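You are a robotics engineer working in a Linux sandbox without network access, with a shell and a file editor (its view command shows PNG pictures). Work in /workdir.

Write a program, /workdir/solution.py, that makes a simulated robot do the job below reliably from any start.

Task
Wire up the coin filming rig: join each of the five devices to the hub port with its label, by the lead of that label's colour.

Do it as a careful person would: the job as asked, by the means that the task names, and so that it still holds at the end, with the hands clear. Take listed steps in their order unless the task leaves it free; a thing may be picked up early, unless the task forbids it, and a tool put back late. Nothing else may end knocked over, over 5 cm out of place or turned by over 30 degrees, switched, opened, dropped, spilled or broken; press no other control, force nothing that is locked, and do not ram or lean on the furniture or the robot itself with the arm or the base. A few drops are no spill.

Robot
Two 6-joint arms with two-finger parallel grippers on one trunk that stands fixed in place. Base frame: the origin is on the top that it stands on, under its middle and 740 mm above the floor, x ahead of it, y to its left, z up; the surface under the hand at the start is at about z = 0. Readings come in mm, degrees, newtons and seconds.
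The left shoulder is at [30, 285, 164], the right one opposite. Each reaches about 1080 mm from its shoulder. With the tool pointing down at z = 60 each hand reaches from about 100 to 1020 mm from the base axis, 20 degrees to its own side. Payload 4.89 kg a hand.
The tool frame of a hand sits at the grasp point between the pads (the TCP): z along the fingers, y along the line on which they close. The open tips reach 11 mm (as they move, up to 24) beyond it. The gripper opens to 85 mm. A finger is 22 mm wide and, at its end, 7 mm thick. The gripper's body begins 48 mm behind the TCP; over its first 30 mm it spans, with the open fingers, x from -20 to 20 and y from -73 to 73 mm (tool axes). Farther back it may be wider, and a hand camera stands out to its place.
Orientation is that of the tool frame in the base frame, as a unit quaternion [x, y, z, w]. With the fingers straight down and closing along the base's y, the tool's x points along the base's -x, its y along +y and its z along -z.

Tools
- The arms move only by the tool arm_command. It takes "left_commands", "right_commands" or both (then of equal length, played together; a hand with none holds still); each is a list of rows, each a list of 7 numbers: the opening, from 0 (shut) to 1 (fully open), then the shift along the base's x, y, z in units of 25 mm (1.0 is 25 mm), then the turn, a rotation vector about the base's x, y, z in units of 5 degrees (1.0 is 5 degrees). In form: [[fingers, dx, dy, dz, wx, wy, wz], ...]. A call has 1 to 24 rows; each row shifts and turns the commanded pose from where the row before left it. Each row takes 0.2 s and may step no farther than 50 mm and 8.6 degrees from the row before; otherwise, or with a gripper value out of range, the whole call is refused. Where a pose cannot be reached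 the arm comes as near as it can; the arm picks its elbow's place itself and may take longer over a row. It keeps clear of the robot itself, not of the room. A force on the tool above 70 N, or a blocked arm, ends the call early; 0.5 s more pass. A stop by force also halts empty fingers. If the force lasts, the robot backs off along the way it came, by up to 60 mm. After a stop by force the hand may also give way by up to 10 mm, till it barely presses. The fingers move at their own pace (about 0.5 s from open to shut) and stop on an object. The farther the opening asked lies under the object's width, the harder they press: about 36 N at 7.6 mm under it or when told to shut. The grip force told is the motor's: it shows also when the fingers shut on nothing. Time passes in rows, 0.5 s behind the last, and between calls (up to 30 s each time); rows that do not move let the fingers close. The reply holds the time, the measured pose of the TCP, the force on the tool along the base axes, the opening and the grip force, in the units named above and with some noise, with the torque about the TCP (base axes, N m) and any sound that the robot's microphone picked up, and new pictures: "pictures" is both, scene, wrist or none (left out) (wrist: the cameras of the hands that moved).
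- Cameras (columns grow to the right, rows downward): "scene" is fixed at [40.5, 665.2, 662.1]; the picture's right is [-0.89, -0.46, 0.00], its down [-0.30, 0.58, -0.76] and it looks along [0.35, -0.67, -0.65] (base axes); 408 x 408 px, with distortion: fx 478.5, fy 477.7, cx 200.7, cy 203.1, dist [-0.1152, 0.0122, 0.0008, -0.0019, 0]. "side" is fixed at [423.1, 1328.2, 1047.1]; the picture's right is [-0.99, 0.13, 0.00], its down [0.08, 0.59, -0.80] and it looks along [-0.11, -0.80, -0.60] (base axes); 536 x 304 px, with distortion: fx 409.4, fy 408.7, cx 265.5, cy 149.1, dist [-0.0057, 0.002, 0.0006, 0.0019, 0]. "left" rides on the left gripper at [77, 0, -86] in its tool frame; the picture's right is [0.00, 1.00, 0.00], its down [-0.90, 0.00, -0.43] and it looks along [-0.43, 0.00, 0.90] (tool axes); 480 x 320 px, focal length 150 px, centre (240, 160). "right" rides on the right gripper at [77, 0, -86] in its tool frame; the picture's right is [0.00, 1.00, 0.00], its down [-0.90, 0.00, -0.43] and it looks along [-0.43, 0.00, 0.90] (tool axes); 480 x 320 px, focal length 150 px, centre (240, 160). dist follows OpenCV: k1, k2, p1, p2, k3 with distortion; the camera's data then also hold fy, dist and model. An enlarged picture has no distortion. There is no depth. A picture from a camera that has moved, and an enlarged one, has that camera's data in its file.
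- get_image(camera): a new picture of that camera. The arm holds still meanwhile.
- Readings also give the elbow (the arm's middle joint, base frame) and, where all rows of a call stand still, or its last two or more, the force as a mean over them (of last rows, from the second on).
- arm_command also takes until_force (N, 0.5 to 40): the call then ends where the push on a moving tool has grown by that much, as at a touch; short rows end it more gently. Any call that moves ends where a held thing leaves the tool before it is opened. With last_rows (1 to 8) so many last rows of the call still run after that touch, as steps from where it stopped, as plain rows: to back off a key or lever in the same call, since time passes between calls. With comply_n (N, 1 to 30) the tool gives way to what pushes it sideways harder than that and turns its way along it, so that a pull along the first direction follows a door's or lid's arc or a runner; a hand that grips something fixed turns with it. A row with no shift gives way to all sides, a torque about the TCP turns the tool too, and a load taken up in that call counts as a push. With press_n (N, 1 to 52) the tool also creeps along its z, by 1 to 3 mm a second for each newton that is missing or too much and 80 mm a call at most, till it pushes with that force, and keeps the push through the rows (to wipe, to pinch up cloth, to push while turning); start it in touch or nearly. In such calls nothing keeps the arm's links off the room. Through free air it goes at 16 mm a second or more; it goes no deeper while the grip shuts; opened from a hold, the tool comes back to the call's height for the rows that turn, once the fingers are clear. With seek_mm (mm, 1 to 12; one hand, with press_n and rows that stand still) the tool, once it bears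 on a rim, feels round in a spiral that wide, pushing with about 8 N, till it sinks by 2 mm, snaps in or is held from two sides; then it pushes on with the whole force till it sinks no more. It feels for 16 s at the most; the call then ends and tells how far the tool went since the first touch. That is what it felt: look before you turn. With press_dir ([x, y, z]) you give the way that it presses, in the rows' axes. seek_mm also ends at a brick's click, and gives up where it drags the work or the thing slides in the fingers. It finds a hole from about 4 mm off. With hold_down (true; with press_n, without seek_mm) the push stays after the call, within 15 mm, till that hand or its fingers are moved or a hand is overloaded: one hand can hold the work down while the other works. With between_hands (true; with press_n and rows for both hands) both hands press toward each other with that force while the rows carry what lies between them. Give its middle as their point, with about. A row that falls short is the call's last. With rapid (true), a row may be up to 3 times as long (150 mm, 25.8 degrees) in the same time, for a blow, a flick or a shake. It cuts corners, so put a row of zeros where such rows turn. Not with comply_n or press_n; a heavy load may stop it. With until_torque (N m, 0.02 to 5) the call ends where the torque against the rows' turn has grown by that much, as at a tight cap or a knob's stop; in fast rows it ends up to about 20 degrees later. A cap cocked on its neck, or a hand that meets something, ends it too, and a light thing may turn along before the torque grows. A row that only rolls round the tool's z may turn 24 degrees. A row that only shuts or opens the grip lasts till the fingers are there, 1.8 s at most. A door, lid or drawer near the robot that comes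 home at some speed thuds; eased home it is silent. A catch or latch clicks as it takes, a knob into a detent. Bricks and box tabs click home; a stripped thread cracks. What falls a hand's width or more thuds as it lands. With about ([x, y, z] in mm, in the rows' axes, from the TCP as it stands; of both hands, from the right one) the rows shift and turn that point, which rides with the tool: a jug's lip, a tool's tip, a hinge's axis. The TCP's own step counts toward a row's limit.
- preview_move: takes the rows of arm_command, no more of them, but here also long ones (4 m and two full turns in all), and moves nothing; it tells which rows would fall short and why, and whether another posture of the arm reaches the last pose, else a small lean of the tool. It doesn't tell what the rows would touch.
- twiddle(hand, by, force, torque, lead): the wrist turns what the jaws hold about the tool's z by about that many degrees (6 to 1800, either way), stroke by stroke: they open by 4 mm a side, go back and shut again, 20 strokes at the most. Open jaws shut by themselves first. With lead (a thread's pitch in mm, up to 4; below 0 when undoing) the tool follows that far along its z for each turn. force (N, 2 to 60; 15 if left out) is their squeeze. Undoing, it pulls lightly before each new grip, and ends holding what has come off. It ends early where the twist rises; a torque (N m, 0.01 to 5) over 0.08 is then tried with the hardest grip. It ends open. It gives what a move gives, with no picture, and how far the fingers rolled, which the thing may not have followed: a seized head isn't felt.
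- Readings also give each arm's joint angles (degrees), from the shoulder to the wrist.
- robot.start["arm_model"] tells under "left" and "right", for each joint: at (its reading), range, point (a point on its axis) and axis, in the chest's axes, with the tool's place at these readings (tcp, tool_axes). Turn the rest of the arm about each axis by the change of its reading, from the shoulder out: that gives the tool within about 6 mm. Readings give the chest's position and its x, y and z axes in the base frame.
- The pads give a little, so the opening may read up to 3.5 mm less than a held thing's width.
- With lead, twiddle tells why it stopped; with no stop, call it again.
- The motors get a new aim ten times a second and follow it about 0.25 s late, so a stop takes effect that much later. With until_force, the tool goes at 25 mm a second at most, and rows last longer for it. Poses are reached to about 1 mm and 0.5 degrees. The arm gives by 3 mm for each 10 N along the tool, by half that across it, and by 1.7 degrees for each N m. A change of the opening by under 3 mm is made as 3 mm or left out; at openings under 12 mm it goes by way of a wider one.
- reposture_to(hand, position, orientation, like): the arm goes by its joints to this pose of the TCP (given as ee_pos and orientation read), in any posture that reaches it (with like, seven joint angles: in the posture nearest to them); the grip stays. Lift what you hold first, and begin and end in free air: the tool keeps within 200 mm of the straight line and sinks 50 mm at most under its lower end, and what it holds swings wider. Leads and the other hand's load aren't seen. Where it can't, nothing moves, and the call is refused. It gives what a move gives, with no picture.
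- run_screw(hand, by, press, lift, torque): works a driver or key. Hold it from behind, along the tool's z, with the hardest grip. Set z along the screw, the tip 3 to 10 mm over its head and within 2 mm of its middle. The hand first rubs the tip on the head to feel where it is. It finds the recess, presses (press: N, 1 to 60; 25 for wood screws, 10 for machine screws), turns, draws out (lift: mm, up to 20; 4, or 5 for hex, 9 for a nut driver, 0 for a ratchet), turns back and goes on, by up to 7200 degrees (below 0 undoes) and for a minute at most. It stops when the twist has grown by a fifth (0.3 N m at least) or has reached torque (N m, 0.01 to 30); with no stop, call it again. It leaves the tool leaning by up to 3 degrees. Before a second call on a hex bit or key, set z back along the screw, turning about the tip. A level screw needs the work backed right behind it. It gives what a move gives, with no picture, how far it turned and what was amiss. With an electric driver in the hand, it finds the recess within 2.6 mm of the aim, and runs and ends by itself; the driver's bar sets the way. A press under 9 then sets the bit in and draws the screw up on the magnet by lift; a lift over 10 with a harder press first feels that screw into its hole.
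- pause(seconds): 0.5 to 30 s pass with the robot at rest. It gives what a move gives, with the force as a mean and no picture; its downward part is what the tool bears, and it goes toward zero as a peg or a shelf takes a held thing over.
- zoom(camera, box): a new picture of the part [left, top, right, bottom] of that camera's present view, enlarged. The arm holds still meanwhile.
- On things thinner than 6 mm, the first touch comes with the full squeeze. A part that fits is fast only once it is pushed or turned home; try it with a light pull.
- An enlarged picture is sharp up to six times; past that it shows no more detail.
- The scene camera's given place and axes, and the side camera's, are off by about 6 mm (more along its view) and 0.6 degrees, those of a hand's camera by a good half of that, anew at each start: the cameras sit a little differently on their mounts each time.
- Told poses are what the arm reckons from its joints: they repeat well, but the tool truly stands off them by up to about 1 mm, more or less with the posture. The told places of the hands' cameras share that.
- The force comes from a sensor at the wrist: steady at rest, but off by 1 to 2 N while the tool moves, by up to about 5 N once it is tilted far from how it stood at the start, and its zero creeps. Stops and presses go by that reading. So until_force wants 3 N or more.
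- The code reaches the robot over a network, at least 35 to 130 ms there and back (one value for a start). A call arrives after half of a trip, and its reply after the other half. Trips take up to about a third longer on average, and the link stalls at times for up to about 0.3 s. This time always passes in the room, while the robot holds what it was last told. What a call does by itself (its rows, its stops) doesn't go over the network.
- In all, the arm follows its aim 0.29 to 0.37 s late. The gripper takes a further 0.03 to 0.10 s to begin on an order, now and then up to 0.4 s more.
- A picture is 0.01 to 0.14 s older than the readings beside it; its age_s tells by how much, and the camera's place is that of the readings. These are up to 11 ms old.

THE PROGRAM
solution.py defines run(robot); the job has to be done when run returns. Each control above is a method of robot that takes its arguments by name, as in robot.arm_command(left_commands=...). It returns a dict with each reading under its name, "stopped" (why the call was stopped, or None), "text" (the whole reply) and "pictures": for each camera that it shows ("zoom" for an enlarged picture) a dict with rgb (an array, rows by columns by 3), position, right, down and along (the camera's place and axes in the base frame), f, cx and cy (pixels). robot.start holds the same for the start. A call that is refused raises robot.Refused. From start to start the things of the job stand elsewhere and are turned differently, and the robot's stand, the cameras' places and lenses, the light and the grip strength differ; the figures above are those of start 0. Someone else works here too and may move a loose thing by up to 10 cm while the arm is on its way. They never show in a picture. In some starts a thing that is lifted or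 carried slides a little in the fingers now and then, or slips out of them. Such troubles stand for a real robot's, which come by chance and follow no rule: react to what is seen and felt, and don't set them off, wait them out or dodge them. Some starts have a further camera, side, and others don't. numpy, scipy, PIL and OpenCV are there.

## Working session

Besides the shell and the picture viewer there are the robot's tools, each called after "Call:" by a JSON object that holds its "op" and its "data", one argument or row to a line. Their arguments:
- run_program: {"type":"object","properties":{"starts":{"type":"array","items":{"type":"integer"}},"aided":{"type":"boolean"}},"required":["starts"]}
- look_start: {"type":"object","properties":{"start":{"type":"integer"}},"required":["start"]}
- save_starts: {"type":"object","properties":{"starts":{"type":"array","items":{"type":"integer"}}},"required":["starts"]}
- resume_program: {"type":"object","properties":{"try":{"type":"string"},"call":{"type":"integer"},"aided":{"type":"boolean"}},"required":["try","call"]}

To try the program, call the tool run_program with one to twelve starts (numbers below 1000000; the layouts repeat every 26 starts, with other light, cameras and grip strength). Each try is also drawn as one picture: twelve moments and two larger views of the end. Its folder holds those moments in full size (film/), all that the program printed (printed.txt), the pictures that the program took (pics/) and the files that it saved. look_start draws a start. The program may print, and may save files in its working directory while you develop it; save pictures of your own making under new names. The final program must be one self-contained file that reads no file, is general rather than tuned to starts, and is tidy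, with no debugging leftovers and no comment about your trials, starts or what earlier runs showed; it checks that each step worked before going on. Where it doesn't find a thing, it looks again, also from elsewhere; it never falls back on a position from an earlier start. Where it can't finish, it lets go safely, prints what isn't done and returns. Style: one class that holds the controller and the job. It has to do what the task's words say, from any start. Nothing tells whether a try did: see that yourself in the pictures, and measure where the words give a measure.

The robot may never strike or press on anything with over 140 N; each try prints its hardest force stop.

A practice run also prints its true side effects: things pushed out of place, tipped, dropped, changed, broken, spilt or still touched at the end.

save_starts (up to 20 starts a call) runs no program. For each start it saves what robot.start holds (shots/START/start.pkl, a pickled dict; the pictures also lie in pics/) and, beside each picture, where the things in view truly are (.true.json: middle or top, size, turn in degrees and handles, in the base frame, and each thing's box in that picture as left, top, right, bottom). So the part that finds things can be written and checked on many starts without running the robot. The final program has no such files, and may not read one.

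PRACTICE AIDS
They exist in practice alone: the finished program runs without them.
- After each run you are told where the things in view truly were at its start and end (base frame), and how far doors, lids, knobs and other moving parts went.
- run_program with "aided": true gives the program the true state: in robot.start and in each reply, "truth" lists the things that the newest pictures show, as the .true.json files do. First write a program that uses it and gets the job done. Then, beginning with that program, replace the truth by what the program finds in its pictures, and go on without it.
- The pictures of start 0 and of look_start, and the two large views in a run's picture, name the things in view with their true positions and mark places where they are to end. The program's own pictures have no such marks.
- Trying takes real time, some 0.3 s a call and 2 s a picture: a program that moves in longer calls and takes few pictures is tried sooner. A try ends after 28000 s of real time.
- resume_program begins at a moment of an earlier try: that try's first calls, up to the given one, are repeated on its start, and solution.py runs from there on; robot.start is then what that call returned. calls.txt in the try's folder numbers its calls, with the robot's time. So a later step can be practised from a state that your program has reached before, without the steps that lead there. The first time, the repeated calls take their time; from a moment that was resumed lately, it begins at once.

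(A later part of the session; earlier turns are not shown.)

View /workdir/tmp/m1.png

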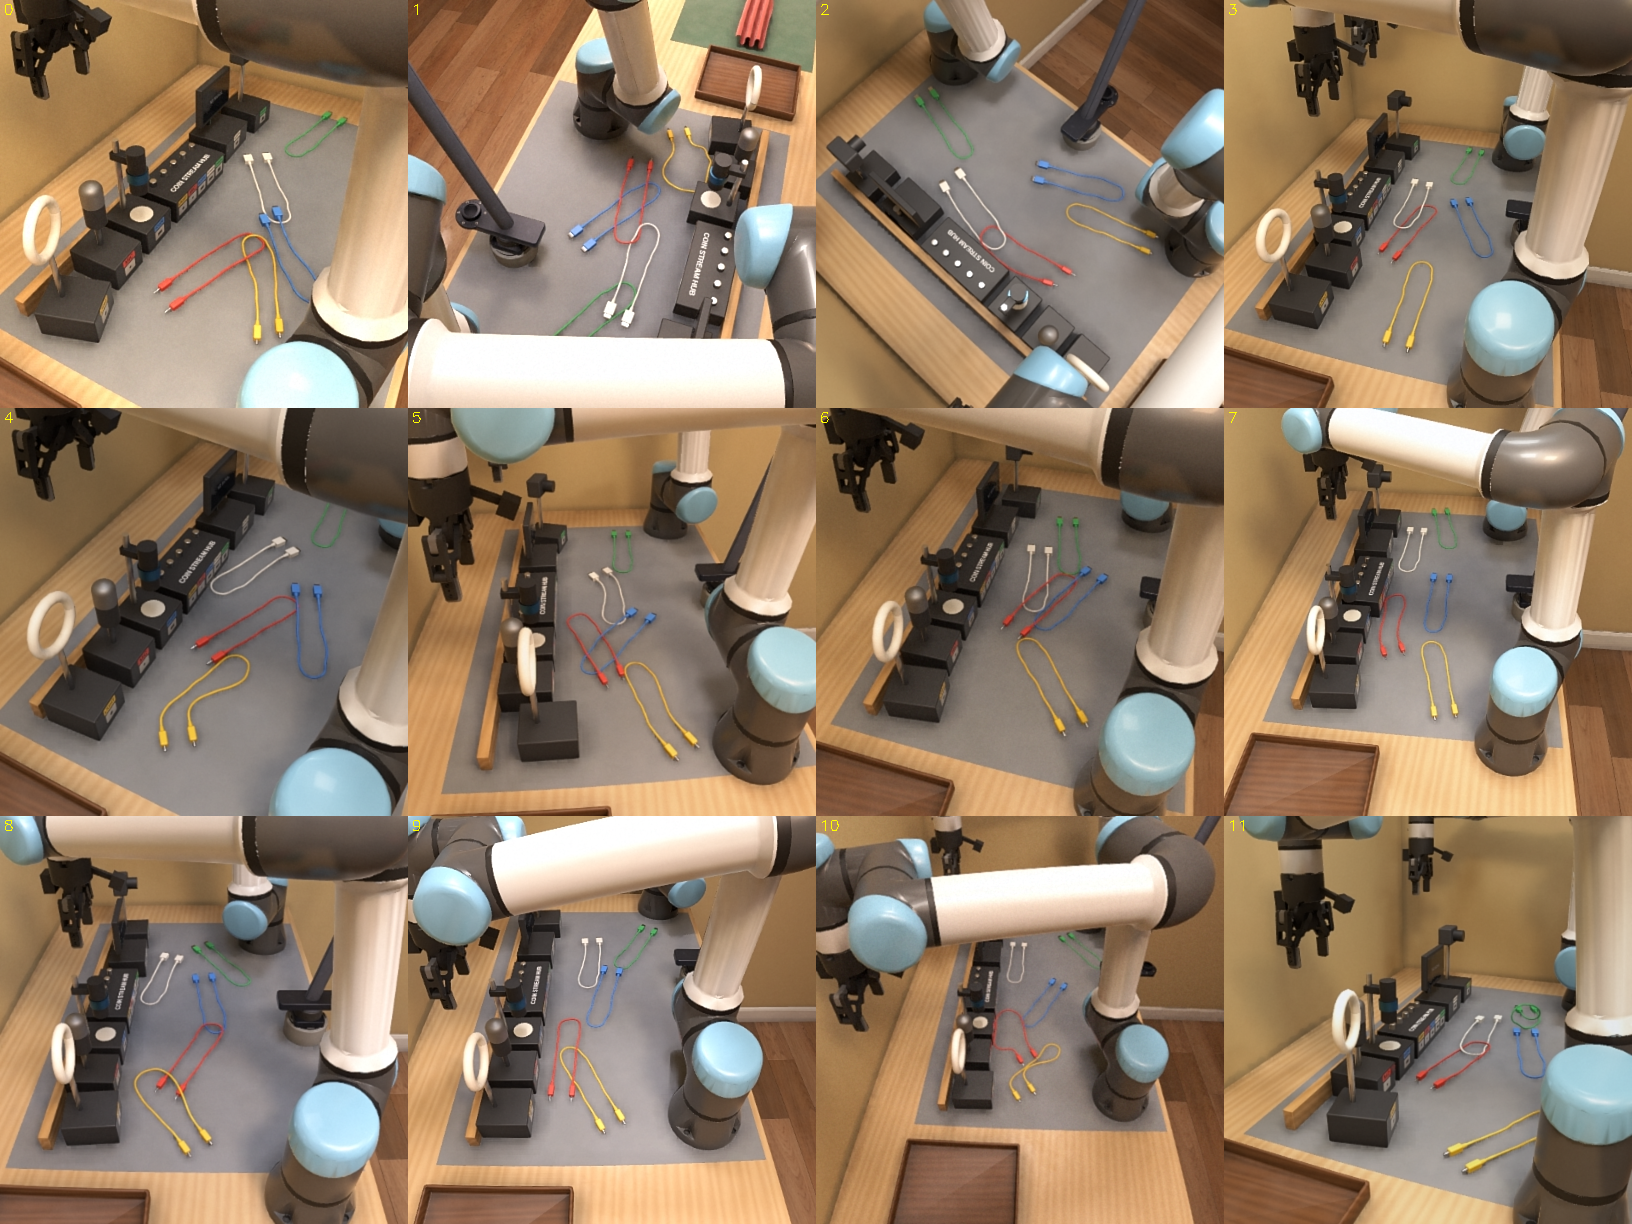

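View /workdir/tmp/m2.png

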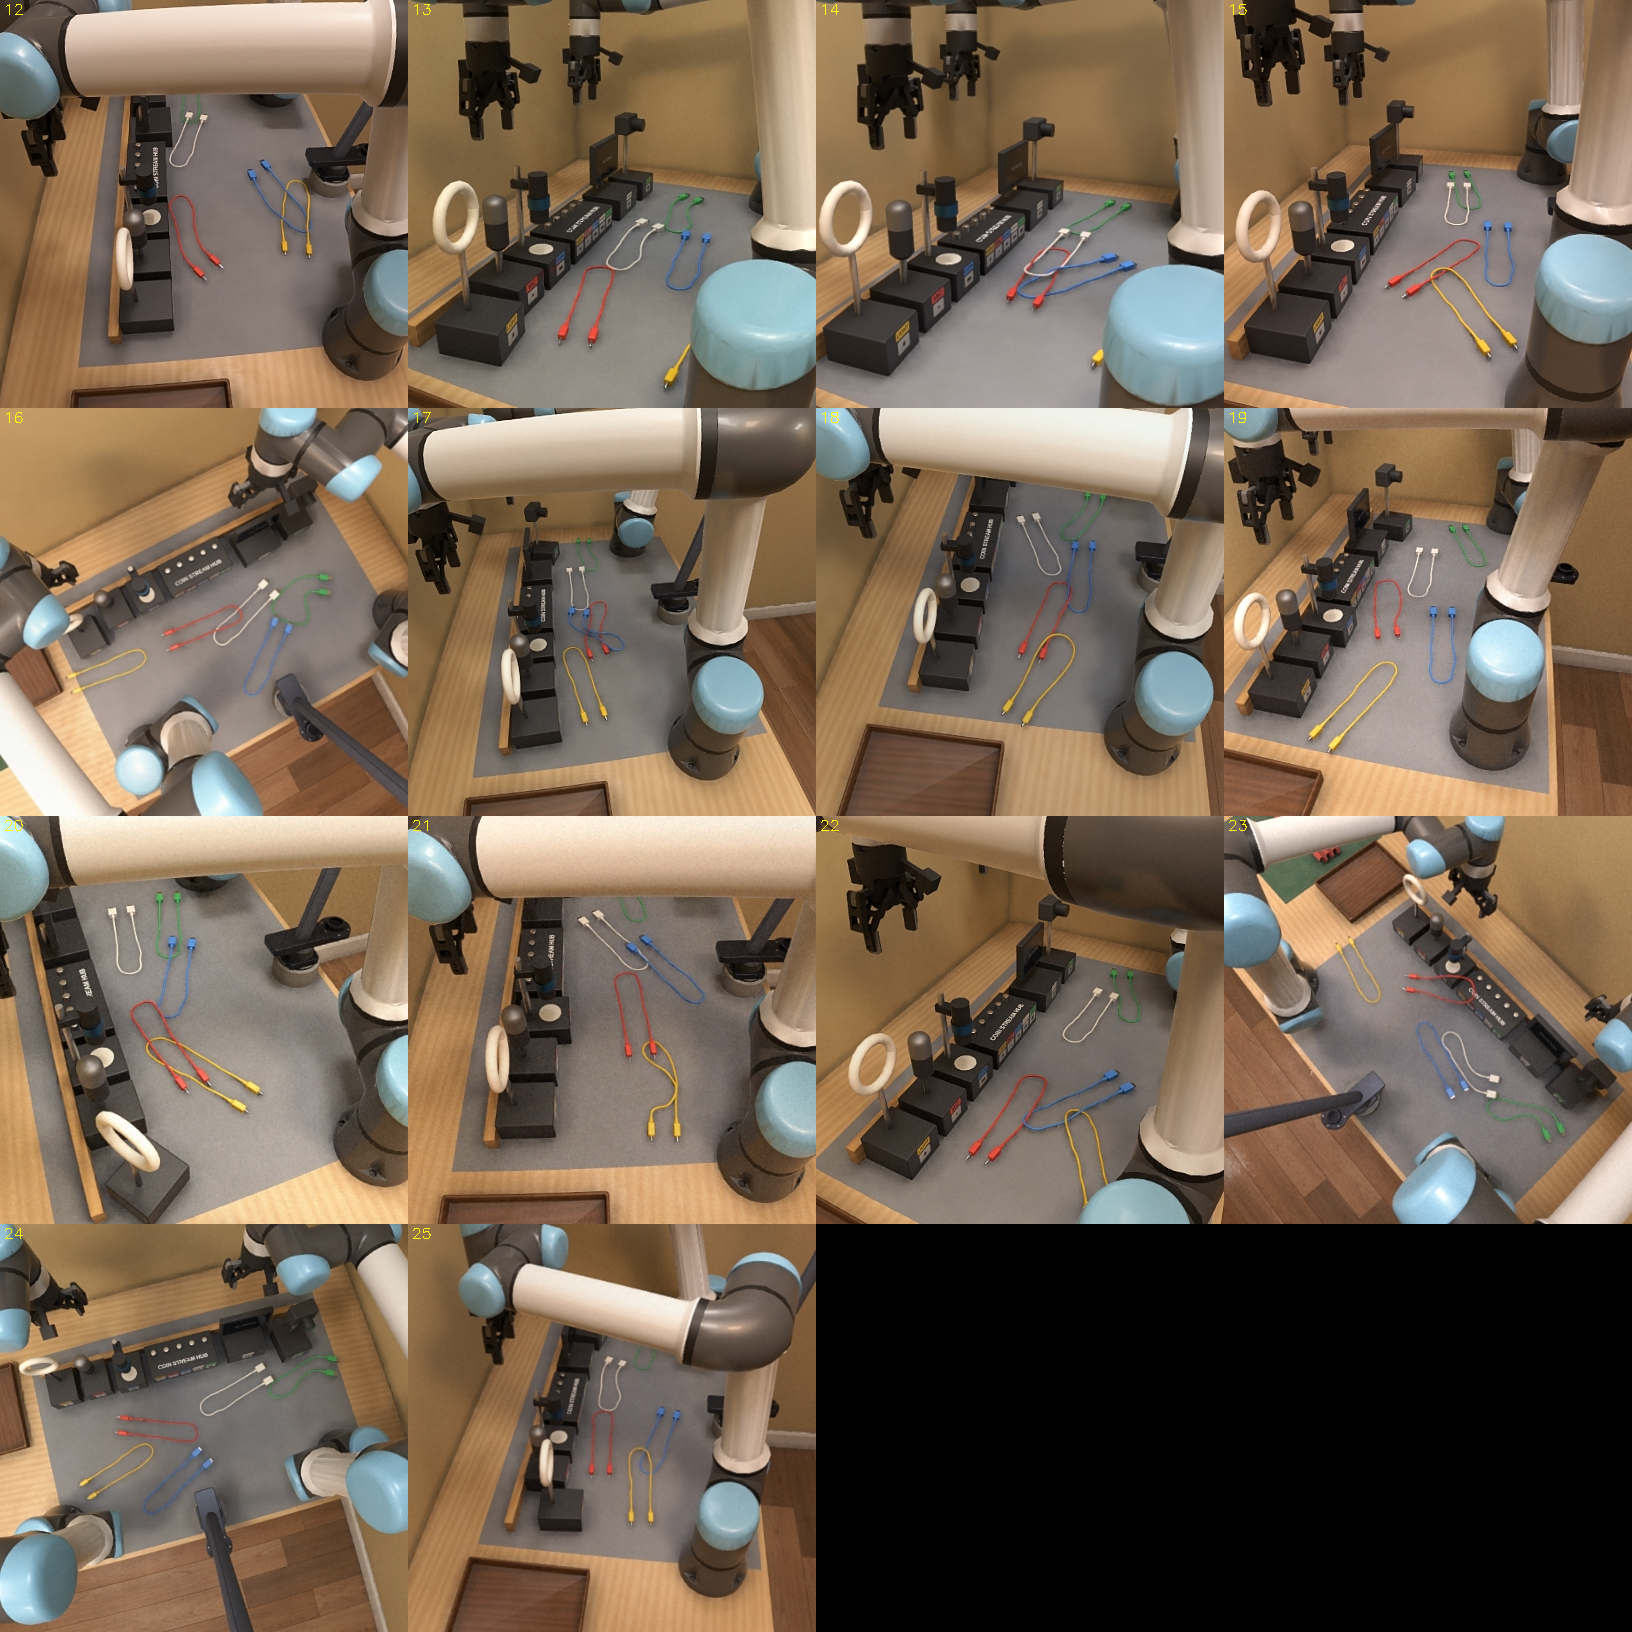

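```bash
cd /workdir; python3 -c "
import json,glob,pickle
for s in range(26):
    T={}
    for f in glob.glob(f'shots/{s}/pics/*.true.json'):
        for t in json.load(open(f))['things']:
            T[(t['name'],tuple(t.get('centre',t.get('top',[]))))]=t
    d=pickle.load(open(f'shots/{s}/start.pkl','rb'))
    print('== start',s,d['left_ee_pos'],d['right_ee_pos'],d['chest position'],d['arm_model']['left']['point'][0],d['arm_model']['right']['point'][0], list(d['pictures']))
    for k in sorted(T):
        t=T[k]
        if 'lead' in t['name']: continue
        print('   ',{a:b for a,b in t.items() if a not in('box',)} if 'plug' not in t['name'] else (t['name'],t['centre'],t['size'],t['yaw'],t['tilt'],t['foot_top_z']))
" > tmp/truth.txt; grep -v plug tmp/truth.txt | cut -c1-220; grep plug tmp/truth.txt | sort | awk '{print}' | cut -c1-120 | sed -n '1,300p' | tr -d "'[](),"| sed 's/\.0//g' | paste - - 
```

```text
== start 0 [531.5, 178.6, 341.9] [504.6, -245.3, 351.2] [-0.2, 0.0, 164.1] [60.0, 420.0, 0.0] [60.0, -420.0, 0.0] ['scene', 'right', 'left', 'side']
    {'name': 'preview monitor', 'centre': [465.0, -230.0, 91.0], 'size': [146.0, 100.0, 181.0], 'yaw': -90.0, 'tilt': 0, 'foot_top_z': [0.0, 181.0]}
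== start 1 [349.8, 695.6, 354.7] [547.0, -124.0, 321.8] [0.1, 0.0, 163.9] [60.0, 420.0, 0.0] [60.0, -420.0, 0.0] ['scene', 'right', 'left', 'side']
    {'name': 'preview monitor', 'centre': [398.0, -134.0, 91.0], 'size': [146.0, 100.0, 181.0], 'yaw': -90.0, 'tilt': 0, 'foot_top_z': [0.0, 181.0]}
== start 2 [667.1, 291.7, 292.6] [658.7, -248.8, 262.4] [-0.1, -0.0, 163.9] [60.0, 420.0, 0.0] [60.0, -420.0, 0.0] ['scene', 'right', 'left', 'side']
    {'name': 'video camera', 'centre': [465.0, -320.0, 110.0], 'size': [90.0, 100.0, 220.0], 'yaw': -90.0, 'tilt': 0, 'foot_top_z': [0.0, 220.0]}
== start 3 [464.4, 98.9, 362.8] [504.8, -244.9, 365.5] [0.1, -0.2, 163.8] [60.0, 420.0, 0.0] [60.0, -420.0, 0.0] ['scene', 'right', 'left', 'side']
    {'name': 'video microscope', 'centre': [465.0, 120.0, 105.0], 'size': [85.0, 100.0, 210.0], 'yaw': -90.0, 'tilt': 0, 'foot_top_z': [0.0, 210.0]}
== start 4 [526.3, 195.0, 348.8] [572.6, -362.9, 333.5] [0.1, 0.0, 163.8] [60.0, 420.0, 0.0] [60.0, -420.0, 0.0] ['scene', 'right', 'left', 'side']
    {'name': 'microphone', 'centre': [465.0, 220.0, 96.0], 'size': [80.0, 100.0, 192.0], 'yaw': -90.0, 'tilt': 0, 'foot_top_z': [0.0, 192.0]}
    {'name': 'video camera', 'centre': [459.0, -373.0, 110.0], 'size': [90.0, 100.0, 220.0], 'yaw': -86.0, 'tilt': 0, 'foot_top_z': [0.0, 220.0]}
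    {'name': 'video microscope', 'centre': [465.0, 120.0, 105.0], 'size': [85.0, 100.0, 210.0], 'yaw': -90.0, 'tilt': 0, 'foot_top_z': [0.0, 210.0]}
== start 5 [522.9, 316.7, 317.3] [534.2, -172.1, 295.5] [0.3, -0.1, 164.0] [60.0, 420.0, 0.0] [60.0, -420.0, 0.0] ['scene', 'right', 'left', 'side']
    {'name': 'preview monitor', 'centre': [465.0, -180.0, 91.0], 'size': [146.0, 100.0, 181.0], 'yaw': -90.0, 'tilt': 0, 'foot_top_z': [0.0, 181.0]}
== start 6 [534.4, 171.4, 354.8] [543.4, -368.9, 259.1] [0.1, -0.0, 164.0] [60.0, 420.0, 0.0] [60.0, -420.0, 0.0] ['scene', 'right', 'left', 'side']
    {'name': 'video camera', 'centre': [427.0, -368.0, 110.0], 'size': [90.0, 100.0, 220.0], 'yaw': -88.0, 'tilt': 0, 'foot_top_z': [0.0, 220.0]}
== start 7 [466.7, 84.5, 350.0] [461.8, -318.9, 356.3] [0.1, -0.1, 164.0] [60.0, 420.0, 0.0] [60.0, -420.0, 0.0] ['scene', 'right', 'left', 'side']
    {'name': 'video camera', 'centre': [459.0, -373.0, 110.0], 'size': [90.0, 100.0, 220.0], 'yaw': -91.0, 'tilt': 0, 'foot_top_z': [0.0, 220.0]}
== start 8 [472.9, 27.8, 288.8] [588.0, -513.4, 285.7] [0.2, 0.1, 164.2] [60.0, 420.0, 0.0] [60.0, -420.0, 0.0] ['scene', 'right', 'left', 'side']
    {'name': 'video microscope', 'centre': [465.0, 70.0, 105.0], 'size': [85.0, 100.0, 210.0], 'yaw': -90.0, 'tilt': 0, 'foot_top_z': [0.0, 210.0]}
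== start 9 [529.1, 304.2, 268.4] [546.3, -128.6, 348.0] [0.1, -0.2, 163.9] [60.0, 420.0, 0.0] [60.0, -420.0, 0.0] ['scene', 'right', 'left', 'side']
    {'name': 'microphone', 'centre': [465.0, 320.0, 96.0], 'size': [80.0, 100.0, 192.0], 'yaw': -90.0, 'tilt': 0, 'foot_top_z': [0.0, 192.0]}
== start 10 [611.2, 449.4, 356.1] [550.1, -112.1, 342.6] [0.1, 0.0, 164.0] [60.0, 420.0, 0.0] [60.0, -420.0, 0.0] ['scene', 'right', 'left', 'side']
    {'name': 'preview monitor', 'centre': [465.0, -130.0, 91.0], 'size': [146.0, 100.0, 181.0], 'yaw': -90.0, 'tilt': 0, 'foot_top_z': [0.0, 181.0]}
== start 11 [571.1, 208.1, 261.1] [580.5, -402.4, 320.8] [-0.0, 0.1, 164.0] [60.0, 420.0, 0.0] [60.0, -420.0, 0.0] ['scene', 'right', 'left', 'side']
    {'name': 'microphone', 'centre': [465.0, 220.0, 96.0], 'size': [80.0, 100.0, 192.0], 'yaw': -90.0, 'tilt': 0, 'foot_top_z': [0.0, 192.0]}
== start 12 [594.0, 159.6, 293.5] [638.9, -317.6, 307.1] [0.1, 0.1, 163.7] [60.0, 420.0, 0.0] [60.0, -420.0, 0.0] ['scene', 'right', 'left', 'side']
    {'name': 'microphone', 'centre': [465.0, 220.0, 96.0], 'size': [80.0, 100.0, 192.0], 'yaw': -90.0, 'tilt': 0, 'foot_top_z': [0.0, 192.0]}
    {'name': 'video camera', 'centre': [459.0, -369.0, 110.0], 'size': [90.0, 100.0, 220.0], 'yaw': -90.0, 'tilt': 0, 'foot_top_z': [0.0, 220.0]}
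    {'name': 'video microscope', 'centre': [465.0, 120.0, 105.0], 'size': [85.0, 100.0, 210.0], 'yaw': -90.0, 'tilt': 0, 'foot_top_z': [0.0, 210.0]}
== start 13 [551.6, 101.5, 267.8] [551.6, -293.4, 269.1] [-0.0, -0.1, 163.9] [60.0, 420.0, 0.0] [60.0, -420.0, 0.0] ['scene', 'right', 'left', 'side']
    {'name': 'video microscope', 'centre': [465.0, 120.0, 105.0], 'size': [85.0, 100.0, 210.0], 'yaw': -90.0, 'tilt': 0, 'foot_top_z': [0.0, 210.0]}
== start 14 [548.0, 119.6, 261.1] [646.7, -298.3, 281.9] [0.1, -0.1, 164.0] [60.0, 420.0, 0.0] [60.0, -420.0, 0.0] ['scene', 'right', 'left', 'side']
    {'name': 'video microscope', 'centre': [465.0, 120.0, 105.0], 'size': [85.0, 100.0, 210.0], 'yaw': -90.0, 'tilt': 0, 'foot_top_z': [0.0, 210.0]}
== start 15 [522.3, 205.3, 347.8] [541.4, -148.5, 270.2] [0.1, -0.0, 164.0] [60.0, 420.0, 0.0] [60.0, -420.0, 0.0] ['scene', 'right', 'left', 'side']
    {'name': 'preview monitor', 'centre': [460.0, -183.0, 91.0], 'size': [146.0, 100.0, 181.0], 'yaw': -95.0, 'tilt': 0, 'foot_top_z': [0.0, 181.0]}
== start 16 [504.3, 389.2, 305.7] [464.0, -100.2, 359.4] [0.1, -0.1, 164.2] [60.0, 420.0, 0.0] [60.0, -420.0, 0.0] ['scene', 'right', 'left', 'side']
    {'name': 'ring light', 'centre': [430.0, 427.0, 126.0], 'size': [102.0, 100.0, 251.0], 'yaw': -87.0, 'tilt': 0, 'foot_top_z': [0.0, 251.0]}
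== start 17 [541.7, 145.5, 310.1] [464.7, -314.9, 287.6] [0.0, -0.0, 164.2] [60.0, 420.0, 0.0] [60.0, -420.0, 0.0] ['scene', 'right', 'left', 'side']
    {'name': 'preview monitor', 'centre': [415.0, -230.0, 91.0], 'size': [146.0, 100.0, 181.0], 'yaw': -90.0, 'tilt': 0, 'foot_top_z': [0.0, 181.0]}
    {'name': 'video camera', 'centre': [396.0, -387.0, 110.0], 'size': [90.0, 100.0, 220.0], 'yaw': -107.0, 'tilt': 0, 'foot_top_z': [0.0, 220.0]}
== start 18 [568.4, 219.4, 338.9] [565.8, -325.0, 335.9] [-0.0, -0.2, 164.0] [60.0, 420.0, 0.0] [60.0, -420.0, 0.0] ['scene', 'right', 'left', 'side']
    {'name': 'video camera', 'centre': [450.0, -384.0, 110.0], 'size': [90.0, 100.0, 220.0], 'yaw': -96.0, 'tilt': 0, 'foot_top_z': [0.0, 220.0]}
== start 19 [483.1, 285.3, 312.6] [552.9, -96.5, 333.5] [-0.0, 0.0, 164.1] [60.0, 420.0, 0.0] [60.0, -420.0, 0.0] ['scene', 'right', 'left', 'side']
    {'name': 'microphone', 'centre': [465.0, 320.0, 96.0], 'size': [80.0, 100.0, 192.0], 'yaw': -90.0, 'tilt': 0, 'foot_top_z': [0.0, 192.0]}
== start 20 [544.6, 135.5, 327.2] [549.6, -320.2, 332.1] [-0.0, -0.1, 163.8] [60.0, 420.0, 0.0] [60.0, -420.0, 0.0] ['scene', 'right', 'left', 'side']
    {'name': 'video camera', 'centre': [464.0, -376.0, 110.0], 'size': [90.0, 100.0, 220.0], 'yaw': -91.0, 'tilt': 0, 'foot_top_z': [0.0, 220.0]}
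== start 21 [533.9, 171.8, 290.3] [571.2, -318.5, 264.3] [0.1, 0.1, 164.2] [60.0, 420.0, 0.0] [60.0, -420.0, 0.0] ['scene', 'right', 'left', 'side']
    {'name': 'microphone', 'centre': [465.0, 220.0, 96.0], 'size': [80.0, 100.0, 192.0], 'yaw': -90.0, 'tilt': 0, 'foot_top_z': [0.0, 192.0]}
    {'name': 'preview monitor', 'centre': [465.0, -230.0, 91.0], 'size': [146.0, 100.0, 181.0], 'yaw': -90.0, 'tilt': 0, 'foot_top_z': [0.0, 181.0]}
    {'name': 'video camera', 'centre': [438.0, -371.0, 110.0], 'size': [90.0, 100.0, 220.0], 'yaw': -83.0, 'tilt': 0, 'foot_top_z': [0.0, 220.0]}
== start 22 [532.9, 174.7, 342.7] [668.0, -393.6, 276.8] [0.2, 0.0, 164.1] [60.0, 420.0, 0.0] [60.0, -420.0, 0.0] ['scene', 'right', 'left', 'side']
    {'name': 'video camera', 'centre': [465.0, -370.0, 110.0], 'size': [90.0, 100.0, 220.0], 'yaw': -90.0, 'tilt': 0, 'foot_top_z': [0.0, 220.0]}
== start 23 [536.0, 164.8, 264.0] [524.5, -292.8, 289.7] [0.1, -0.0, 164.0] [60.0, 420.0, 0.0] [60.0, -420.0, 0.0] ['scene', 'right', 'left', 'side']
    {'name': 'video microscope', 'centre': [465.0, 120.0, 105.0], 'size': [85.0, 100.0, 210.0], 'yaw': -90.0, 'tilt': 0, 'foot_top_z': [0.0, 210.0]}
== start 24 [523.2, 203.0, 346.1] [509.4, -235.3, 311.5] [-0.2, 0.1, 164.1] [60.0, 420.0, 0.0] [60.0, -420.0, 0.0] ['scene', 'right', 'left', 'side']
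    {'name': 'preview monitor', 'centre': [465.0, -230.0, 91.0], 'size': [146.0, 100.0, 181.0], 'yaw': -90.0, 'tilt': 0, 'foot_top_z': [0.0, 181.0]}
== start 25 [539.3, 152.9, 365.6] [665.0, -452.1, 272.9] [0.0, 0.1, 164.1] [60.0, 420.0, 0.0] [60.0, -420.0, 0.0] ['scene', 'right', 'left', 'side']
    {'name': 'microphone', 'centre': [465.0, 220.0, 96.0], 'size': [80.0, 100.0, 192.0], 'yaw': -90.0, 'tilt': 0, 'foot_top_z': [0.0, 192.0]}
    {'name': 'video camera', 'centre': [443.0, -374.0, 110.0], 'size': [90.0, 100.0, 220.0], 'yaw': -103.0, 'tilt': 0, 'foot_top_z': [0.0, 220.0]}
    {'name': 'video microscope', 'centre': [465.0, 120.0, 105.0], 'size': [85.0, 100.0, 210.0], 'yaw': -90.0, 'tilt': 0, 'foot_top_z': [0.0, 210.0]}
    blue plug 115 79 6 17 12 45 150 90 0 12	    blue plug 139 -30 6 17 12 45 -151 90 0 12
    blue plug 140 -16 6 17 12 45 -154 90 0 12	    blue plug 148 -39 6 17 12 45 167 90 0 12
    blue plug 150 -62 6 17 12 45 -176 90 0 12	    blue plug 150 -76 6 17 12 45 -159 90 0 12
    blue plug 154 -2 6 17 12 45 147 90 0 12	    blue plug 154 55 6 17 12 45 151 90 0 12
    blue plug 157 -107 6 17 12 45 155 90 0 12	    blue plug 165 -98 6 17 12 45 176 90 0 12
    blue plug 176 -131 6 17 12 45 -155 90 0 12	    blue plug 177 -98 6 17 12 45 -144 90 0 12
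    blue plug 179 -74 6 17 12 45 145 90 0 12	    blue plug 179 93 6 17 12 45 -171 90 0 12
    blue plug 180 -8 6 17 12 45 -151 90 0 12	    blue plug 181 4 6 17 12 45 -154 90 0 12
    blue plug 184 -159 6 17 12 45 153 90 0 12	    blue plug 184 -168 6 17 12 45 -167 90 0 12
    blue plug 188 0 6 17 12 45 151 90 0 12	    blue plug 190 55 6 17 12 45 141 90 0 12
    blue plug 193 -50 6 17 12 45 167 90 0 12	    blue plug 194 -24 6 17 12 45 151 90 0 12
    blue plug 194 -42 6 17 12 45 -172 90 0 12	    blue plug 196 -59 6 17 12 45 -176 90 0 12
    blue plug 198 -151 6 17 12 45 167 90 0 12	    blue plug 198 -152 6 17 12 45 -177 90 0 12
    blue plug 201 -124 6 17 12 45 153 89 0 12	    blue plug 204 -117 6 17 12 45 -158 90 0 12
    blue plug 209 -142 6 17 12 45 -146 90 0 12	    blue plug 212 -92 6 17 12 45 174 90 0 12
    blue plug 215 -71 6 17 12 45 -144 90 0 12	    blue plug 217 -112 6 17 12 45 -155 90 0 12
    blue plug 218 -219 6 17 12 45 -171 90 0 12	    blue plug 218 -49 6 17 12 45 167 90 0 12
    blue plug 220 -96 6 17 12 45 141 89 0 12	    blue plug 224 -182 6 17 12 45 156 89 0 13
    blue plug 225 100 6 17 12 45 -171 90 0 12	    blue plug 226 -121 6 17 12 45 179 90 0 12
    blue plug 228 -23 6 17 12 45 151 90 0 12	    blue plug 229 -157 6 17 12 45 -167 90 0 12
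    blue plug 234 32 8 17 12 45 135 87 0 17	    blue plug 243 -161 6 17 12 45 167 90 0 12
    blue plug 244 -149 6 17 12 45 -177 90 0 12	    blue plug 244 -59 6 17 12 45 -145 90 0 12
    blue plug 246 -101 6 17 12 45 -157 88 0 13	    blue plug 247 -115 7 17 12 45 -145 88 0 14
    blue plug 258 -26 6 17 12 45 -140 90 0 12	    blue plug 263 -212 6 17 12 45 -171 90 0 12
    blue plug 263 -60 6 17 12 45 167 90 0 12	    blue plug 265 -39 6 17 12 45 160 90 0 12
    blue plug 272 -122 6 17 12 45 179 90 0 12	    blue plug 310 -53 6 17 12 45 160 91 0 12
    green plug 134 -281 6 16 12 49 152 90 0 12	    green plug 134 -321 6 16 12 49 174 90 0 12
    green plug 136 -318 6 16 12 49 -146 90 0 12	    green plug 138 -188 6 16 12 49 151 90 0 12
    green plug 156 -343 6 16 12 49 163 90 0 12	    green plug 174 -292 6 16 12 49 -146 90 0 12
    green plug 174 -441 6 16 12 49 172 90 0 12	    green plug 176 -393 6 16 12 49 166 90 0 12
    green plug 178 -212 6 16 12 49 150 90 0 12	    green plug 180 -325 6 16 12 49 174 90 0 12
    green plug 191 -378 6 16 12 49 176 90 0 12	    green plug 198 -349 6 16 12 49 -156 90 0 12
    green plug 200 -357 6 16 12 49 162 90 0 12	    green plug 208 -337 6 16 12 49 -155 90 0 12
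    green plug 219 -447 6 16 12 49 172 90 0 12	    green plug 221 -405 6 16 12 49 166 90 0 12
    green plug 222 -249 6 16 12 49 147 90 0 12	    green plug 222 -489 6 16 12 49 168 90 0 12
    green plug 224 -391 6 16 12 49 -147 90 0 12	    green plug 237 -382 6 16 12 49 176 90 0 12
    green plug 240 -330 6 16 12 49 -156 90 0 12	    green plug 245 -409 6 16 12 49 165 90 0 12
    green plug 250 -318 6 16 12 49 -155 90 0 12	    green plug 256 -496 6 16 12 49 170 90 0 12
    green plug 259 -332 6 16 12 49 -169 90 0 12	    green plug 259 -505 6 16 12 49 -168 90 0 12
    green plug 260 -274 6 16 12 49 147 90 0 12	    green plug 263 -366 6 16 12 49 -147 90 0 12
    green plug 263 -374 6 16 12 49 160 90 0 12	    green plug 263 -449 6 16 12 49 -164 90 0 12
    green plug 267 -499 6 16 12 49 168 90 0 12	    green plug 280 -370 6 16 12 49 -160 90 0 12
    green plug 290 -420 6 16 12 49 165 90 0 12	    green plug 304 -323 6 16 12 49 -169 90 0 12
    green plug 304 -495 6 16 12 49 -168 90 0 12	    green plug 305 -466 6 16 12 49 153 90 0 12
    green plug 306 -389 6 16 12 49 160 90 0 12	    green plug 307 -436 6 16 12 49 -164 90 0 12
    green plug 322 -425 6 16 12 49 161 90 0 12	    green plug 323 -353 6 16 12 49 -164 90 0 12
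    green plug 346 -487 6 16 12 49 153 90 0 12	    green plug 365 -440 6 16 12 49 161 90 0 12
    green plug 93 -260 6 16 12 49 152 90 0 12	    red plug 175 297 6 12 12 50 2 90 0 12
    red plug 223 305 6 12 12 50 7 89 0 13	    red plug 225 183 6 12 12 50 3 89 0 13
    red plug 228 121 6 12 12 50 11 90 0 12	    red plug 271 257 6 12 12 50 -15 90 0 12
    red plug 273 130 6 12 12 50 11 90 0 12	    red plug 275 187 6 12 12 50 4 90 0 12
    red plug 279 223 6 12 12 50 11 89 0 13	    red plug 286 188 6 12 12 50 -25 90 0 12
    red plug 288 190 6 12 12 50 14 90 0 12	    red plug 289 224 6 12 12 50 -7 90 0 12
    red plug 290 116 6 12 12 50 1 90 0 12	    red plug 291 258 6 12 12 50 13 90 0 12
    red plug 292 293 6 12 12 50 29 90 0 12	    red plug 293 189 6 12 12 50 -22 90 0 12
    red plug 294 190 6 12 12 50 22 90 0 12	    red plug 297 109 6 12 12 50 -25 90 0 12
    red plug 309 214 6 12 12 50 -31 88 0 13	    red plug 311 240 6 12 12 50 -19 90 0 12
    red plug 314 137 6 12 12 50 -15 90 0 12	    red plug 315 135 6 12 12 50 -25 90 0 12
    red plug 316 177 6 12 12 50 5 90 0 12	    red plug 316 249 6 12 12 50 -14 90 0 12
    red plug 317 164 6 12 12 50 39 90 0 12	    red plug 317 211 6 12 12 50 10 90 0 12
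    red plug 317 243 6 12 12 50 21 89 0 13	    red plug 318 257 6 12 12 50 -9 90 0 12
    red plug 319 213 6 12 12 50 36 90 0 12	    red plug 322 172 6 12 12 50 23 90 0 12
    red plug 328 169 6 12 12 50 -25 90 0 12	    red plug 330 192 6 12 12 50 14 88 0 13
    red plug 332 315 6 12 12 50 29 90 0 12	    red plug 334 153 6 12 12 50 -21 90 0 12
    red plug 335 219 6 12 12 50 -7 90 0 12	    red plug 336 172 6 12 12 50 -22 90 0 12
    red plug 336 208 6 12 12 50 22 90 0 12	    red plug 336 268 6 12 12 50 13 90 0 12
    red plug 337 357 6 12 12 50 -2 90 0 12	    red plug 340 111 6 12 12 50 8 90 0 12
    red plug 343 89 6 12 12 50 -17 88 0 13	    red plug 349 194 6 12 12 50 -29 90 0 12
    red plug 350 214 6 12 12 50 -16 90 0 12	    red plug 353 193 6 12 12 50 39 90 0 12
    red plug 354 262 6 12 12 50 -3 90 0 12	    red plug 356 116 6 12 12 50 -25 90 0 12
    red plug 356 117 6 12 12 50 -12 90 0 12	    red plug 357 240 6 12 12 50 36 90 0 12
    red plug 361 181 6 12 12 50 5 90 0 12	    red plug 364 190 6 12 12 50 23 90 0 12
    red plug 370 195 6 12 12 50 24 90 0 12	    red plug 378 136 6 12 12 50 -10 90 0 12
    red plug 383 355 6 12 12 50 -2 90 0 12	    white plug 242 -71 7 20 12 45 177 88 0 14
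    white plug 259 -280 6 20 12 45 -179 90 0 12	    white plug 269 -278 6 20 12 45 -173 90 0 12
    white plug 271 -176 6 20 12 45 -176 90 0 12	    white plug 272 -316 6 20 12 45 176 90 0 12
    white plug 276 -158 6 20 12 45 -150 90 0 12	    white plug 276 -206 6 20 12 45 -176 90 0 12
    white plug 282 -77 6 20 12 45 176 89 0 12	    white plug 283 -234 6 20 12 45 -144 90 0 12
    white plug 283 -332 6 20 12 45 171 90 0 12	    white plug 285 -111 6 20 12 45 -163 90 0 12
    white plug 292 -183 6 20 12 45 180 90 0 12	    white plug 292 -227 6 20 12 45 -178 90 0 12
    white plug 294 -218 6 20 12 45 151 90 0 12	    white plug 298 -295 6 20 12 45 159 90 0 12
    white plug 305 -163 6 20 12 45 168 90 0 12	    white plug 305 -279 6 20 12 45 -179 90 0 12
    white plug 307 -179 6 20 12 45 -170 90 0 12	    white plug 308 -185 6 20 12 45 -175 90 0 12
    white plug 312 -164 6 20 12 45 163 90 0 12	    white plug 315 -271 6 20 12 45 -173 90 0 12
    white plug 315 -312 6 20 12 45 163 90 0 12	    white plug 316 -135 6 20 12 45 -150 90 0 12
    white plug 317 -173 6 20 12 45 -176 90 0 12	    white plug 318 -319 6 20 12 45 176 90 0 12
    white plug 321 -207 6 20 12 45 -144 90 0 12	    white plug 322 -203 6 20 12 45 -176 90 0 12
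    white plug 323 -254 6 20 12 45 163 90 0 12	    white plug 325 -244 6 20 12 45 -146 90 0 12
    white plug 327 -196 6 20 12 45 -156 90 0 12	    white plug 327 -367 6 20 12 45 179 90 0 12
    white plug 329 -339 6 20 12 45 171 90 0 12	    white plug 329 -97 6 20 12 45 -163 90 0 12
    white plug 331 -238 6 20 12 45 178 90 0 12	    white plug 331 -273 6 20 12 45 -164 90 0 12
    white plug 335 -240 6 20 12 45 151 90 0 12	    white plug 336 -233 6 20 12 45 -144 90 0 12
    white plug 338 -205 6 20 12 45 171 90 0 12	    white plug 340 -182 7 20 12 45 176 88 0 13
    white plug 341 -311 6 20 12 45 160 90 0 12	    white plug 352 -176 6 20 12 45 -169 90 0 12
    white plug 356 -177 6 20 12 45 163 90 0 12	    white plug 356 -190 6 20 12 45 -179 90 0 12
    white plug 359 -168 6 20 12 45 161 90 0 12	    white plug 359 -326 6 20 12 45 163 90 0 12
    white plug 363 -218 6 20 12 45 -146 90 0 12	    white plug 367 -268 6 20 12 45 163 90 0 12
    white plug 369 -177 6 20 12 45 -156 90 0 12	    white plug 373 -206 6 20 12 45 -144 90 0 12
    white plug 373 -368 6 20 12 45 179 90 0 12	    white plug 376 -261 6 20 12 45 -164 90 0 12
    white plug 377 -240 6 20 12 45 178 90 0 12	    yellow plug 105 312 6 12 12 46 17 90 0 12
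    yellow plug 108 203 6 12 12 46 -12 88 0 13	    yellow plug 113 305 6 12 12 46 -5 90 0 12
    yellow plug 116 230 6 12 12 46 -13 90 0 12	    yellow plug 133 295 6 12 12 46 26 90 0 12
    yellow plug 134 304 6 12 12 46 34 90 0 12	    yellow plug 138 315 6 12 12 46 18 90 0 12
    yellow plug 140 200 6 12 12 46 26 90 0 12	    yellow plug 144 285 6 12 12 46 37 90 0 12
    yellow plug 149 326 6 12 12 46 17 90 0 12	    yellow plug 159 300 6 12 12 46 -5 90 0 12
    yellow plug 160 220 6 12 12 46 -13 90 0 12	    yellow plug 161 190 6 12 12 46 -8 90 0 12
    yellow plug 167 228 6 12 12 46 22 90 0 12	    yellow plug 172 330 6 12 12 46 34 90 0 12
    yellow plug 172 396 6 12 12 46 28 90 0 12	    yellow plug 181 313 6 12 12 46 37 90 0 12
    yellow plug 181 330 6 12 12 46 18 90 0 12	    yellow plug 181 346 6 12 12 46 13 90 0 12
    yellow plug 199 359 6 12 12 46 -5 90 0 12	    yellow plug 203 310 6 12 12 46 4 90 0 12
    yellow plug 206 363 6 12 12 46 -36 90 0 12	    yellow plug 213 243 6 12 12 46 31 90 0 12
    yellow plug 213 417 6 12 12 46 28 90 0 12	    yellow plug 220 354 6 12 12 46 0 90 0 12
    yellow plug 226 357 6 12 12 46 13 90 0 12	    yellow plug 235 297 6 12 12 46 34 90 0 12
    yellow plug 236 416 6 12 12 46 27 90 0 12	    yellow plug 240 425 6 12 12 46 -13 90 0 12
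    yellow plug 244 336 6 12 12 46 -36 90 0 12	    yellow plug 245 355 6 12 12 46 -5 90 0 12
    yellow plug 246 415 6 12 12 46 28 90 0 12	    yellow plug 249 313 6 12 12 46 5 90 0 12
    yellow plug 252 269 6 12 12 46 33 90 0 12	    yellow plug 260 307 6 12 12 46 10 90 0 12
    yellow plug 266 355 6 12 12 46 0 90 0 12	    yellow plug 273 323 6 12 12 46 34 90 0 12
    yellow plug 277 437 6 12 12 46 27 90 0 12	    yellow plug 283 296 6 12 12 46 37 90 0 12
    yellow plug 285 415 6 12 12 46 -13 90 0 12	    yellow plug 287 437 6 12 12 46 28 90 0 12
    yellow plug 288 406 6 12 12 46 -24 90 0 12	    yellow plug 299 406 6 12 12 46 31 90 0 12
    yellow plug 305 315 6 12 12 46 10 90 0 12	    yellow plug 310 528 6 12 12 46 -7 90 0 12
    yellow plug 320 324 6 12 12 46 37 90 0 12	    yellow plug 330 387 6 12 12 46 -24 90 0 12
    yellow plug 330 501 6 12 12 46 -19 90 0 12	    yellow plug 339 430 6 12 12 46 31 90 0 12
    yellow plug 356 523 6 12 12 46 -7 90 0 12	    yellow plug 374 486 6 12 12 46 -19 90 0 12
    yellow plug 94 272 6 12 12 46 33 90 0 12	
```

```bash
cd /workdir; cat > solution.py <<'E'
import numpy as np, pickle, time, os
from scipy.spatial.transform import Rotation as Rot
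DOWN=Rot.from_quat([0,1,0,0])
def run(robot):
    st={'r':robot.start}
    def move(h,p,R=DOWN,g=1.0,pic='none'):
        r=st['r']
        p0=np.array(r[h+'_ee_pos']); R0=Rot.from_quat(r[h+'_orientation'])
        d=np.array(p,float)-p0; w=np.degrees((R*R0.inv()).as_rotvec())
        n=int(max(1,np.ceil(np.linalg.norm(d)/45),np.ceil(np.linalg.norm(w)/8)))
        rows=[[g,*(d/n/25),*(w/n/5)]]*n
        t=time.time()
        r=robot.arm_command(**{h+'_commands':rows},pictures=pic)
        st['r']=r
        print('move',h,p,r[h+'_ee_pos'],r['stopped'],r['clock'],round(time.time()-t,2))
        return r
    print(os.getcwd(),os.listdir('.'))
    print(robot.start.get('truth'))
    move('left',[300,250,340]); move('right',[300,-250,340])
    r=move('left',[300,250,250],pic='wrist'); print(r['text']); print(r.get('truth'))
    r=move('right',[300,-250,250],pic='wrist')
    for h,y in [('left',320),('left',220),('left',120),('left',0),('right',-230),('right',-370)]:
        if h=='right' and y==-230: move('left',[300,300,200])
        r=move(h,[340,y,60],pic='wrist')
        t=time.time()
        z=robot.zoom(camera=h,box=[180,140,300,240] if y else [120,120,360,260])
        print(time.time()-t,z['text'],{k:(v if k!='rgb' else v.shape) for k,v in z['pictures']['zoom'].items()})
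        print(z.get('truth'))
E
```

```text
(no output)
```

Call:
{"op": "run_program", "data": {
  "starts": [0],
  "aided": true
}}

```text
start 0: the program ran to its end; ended at 18 s after 17 calls; force stops 0; side effects: none; picture: runs/004_start0/film.png
truly, at the start (base frame, mm): yellow lead middle [211.0, 103.0, 3.0]; yellow plug middle [140.0, 200.0, 6.0], turned 26.0 degrees; yellow plug middle [167.0, 228.0, 6.0], turned 22.0 degrees; red lead middle [286.0, 107.0, 4.0]; red plug middle [311.0, 240.0, 6.0], turned -19.0 degrees; red plug middle [350.0, 214.0, 6.0], turned -16.0 degrees; blue lead middle [169.0, 52.0, 3.0]; blue plug middle [244.0, -59.0, 6.0], turned -145.0 degrees; blue plug middle [258.0, -26.0, 6.0], turned -140.0 degrees; white lead middle [281.0, -117.0, 3.0]; white plug middle [336.0, -233.0, 6.0], turned -144.0 degrees; white plug middle [373.0, -206.0, 6.0], turned -144.0 degrees; green lead middle [272.0, -370.0, 3.0]; green plug middle [222.0, -489.0, 6.0], turned 168.0 degrees; green plug middle [267.0, -499.0, 6.0], turned 168.0 degrees; preview monitor middle [465.0, -230.0, 91.0], turned -90.0 degrees
truly, at the end (base frame, mm): yellow lead middle [211.0, 103.0, 3.0]; yellow plug middle [140.0, 200.0, 6.0], turned 26.0 degrees; yellow plug middle [167.0, 228.0, 6.0], turned 22.0 degrees; red lead middle [286.0, 107.0, 4.0]; red plug middle [311.0, 240.0, 6.0], turned -19.0 degrees; red plug middle [350.0, 214.0, 6.0], turned -16.0 degrees; blue lead middle [169.0, 52.0, 3.0]; blue plug middle [244.0, -59.0, 6.0], turned -145.0 degrees; blue plug middle [258.0, -26.0, 6.0], turned -140.0 degrees; white lead middle [281.0, -117.0, 3.0]; white plug middle [336.0, -233.0, 6.0], turned -144.0 degrees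; white plug middle [373.0, -206.0, 6.0], turned -144.0 degrees; green lead middle [272.0, -370.0, 3.0]; green plug middle [222.0, -489.0, 6.0], turned 168.0 degrees; green plug middle [267.0, -499.0, 6.0], turned 168.0 degrees; video camera middle [454.0, -371.0, 110.0], turned -94.0 degrees
'down': array([ 0.9019, -0.003 ,  0.4321]), 'along': array([ 0.4321,  0.002 , -0.9019]), 'f': 480.8, 'cx': 240.0, 'cy': 64.0, 'age_s': 0.016, 'rgb': (320, 480, 3)}
[{'name': 'yellow lead', 'centre': [211.0, 103.0, 3.0], 'corners': [[149.0, 181.0, 6.0], [243.0, 23.0, 6.0], [271.0, 35.0, 5.0], [175.0, 209.0, 6.0]], 'top_z': 6.0}, {'name': 'yellow plug', 'centre': [140.0, 200.0, 6.0], 'size': [12.0, 12.0, 46.0], 'yaw': 26.0, 'tilt': 90, 'foot_top_z': [0.0, 12.0]}, {'name': 'yellow plug', 'centre': [167.0, 228.0, 6.0], 'size': [12.0, 12.0, 46.0], 'yaw': 22.0, 'tilt': 90, 'foot_top_z': [0.0, 12.0]}, {'name': 'red lead', 'centre': [286.0, 107.0, 4.0], 'corners': [[235.0, 34.0, 3.0], [271.0, 20.0, 2.0], [343.0, 192.0, 6.0], [303.0, 218.0, 6.0]], 'top_z': 6.0}, {'name': 'red plug', 'centre': [311.0, 240.0, 6.0], 'size': [12.0, 12.0, 50.0], 'yaw': -19.0, 'tilt': 90, 'foot_top_z': [0.0, 12.0]}, {'name': 'red plug', 'centre': [350.0, 214.0, 6.0], 'size': [12.0, 12.0, 50.0], 'yaw': -16.0, 'tilt': 90, 'foot_top_z': [0.0, 12.0]}, {'name': 'blue lead', 'centre': [169.0, 52.0, 3.0], 'corners': [[94.0, 106.0, 2.0], [232.0, -43.0, 6.0], [245.0, -11.0, 6.0], [114.0, 126.0, 2.0]], 'top_z': 6.0}, {'name': 'blue plug', 'centre': [244.0, -59.0, 6.0], 'size': [17.0, 12.0, 45.0], 'yaw': -145.0, 'tilt': 90, 'foot_top_z': [0.0, 12.0]}, {'name': 'blue plug', 'centre': [258.0, -26.0, 6.0], 'size': [17.0, 12.0, 45.0], 'yaw': -140.0, 'tilt': 90, 'foot_top_z': [0.0, 12.0]}, {'name': 'white lead', 'centre': [281.0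, -117.0, 3.0], 'corners': [[217.0, -54.0, 2.0], [324.0, -216.0, 6.0], [361.0, -189.0, 6.0], [245.0, -36.0, 2.0]], 'top_z': 6.0}, {'name': 'white plug', 'centre': [336.0, -233.0, 6.0], 'size': [20.0, 12.0, 45.0], 'yaw': -144.0, 'tilt': 90, 'foot_top_z': [0.0, 12.0]}, {'name': 'white plug', 'centre': [373.0, -206.0, 6.0], 'size': [20.0, 12.0, 45.0], 'yaw': -144.0, 'tilt': 90, 'foot_top_z': [0.0, 12.0]}, {'name': 'green lead', 'centre': [272.0, -370.0, 3.0], 'corners': [[227.0, -467.0, 6.0], [272.0, -477.0, 6.0], [309.0, -289.0, 2.0], [277.0, -280.0, 2.0]], 'top_z': 6.0}, {'name': 'green plug', 'centre': [222.0, -489.0, 6.0], 'size': [16.0, 12.0, 49.0], 'yaw': 168.0, 'tilt': 90, 'foot_top_z': [0.0, 12.0]}, {'name': 'green plug', 'centre': [267.0, -499.0, 6.0], 'size': [16.0, 12.0, 49.0], 'yaw': 168.0, 'tilt': 90, 'foot_top_z': [0.0, 12.0]}, {'name': 'video camera', 'centre': [454.0, -371.0, 110.0], 'size': [90.0, 100.0, 220.0], 'yaw': -94.0, 'tilt': 0, 'foot_top_z': [0.0, 220.0]}]
```

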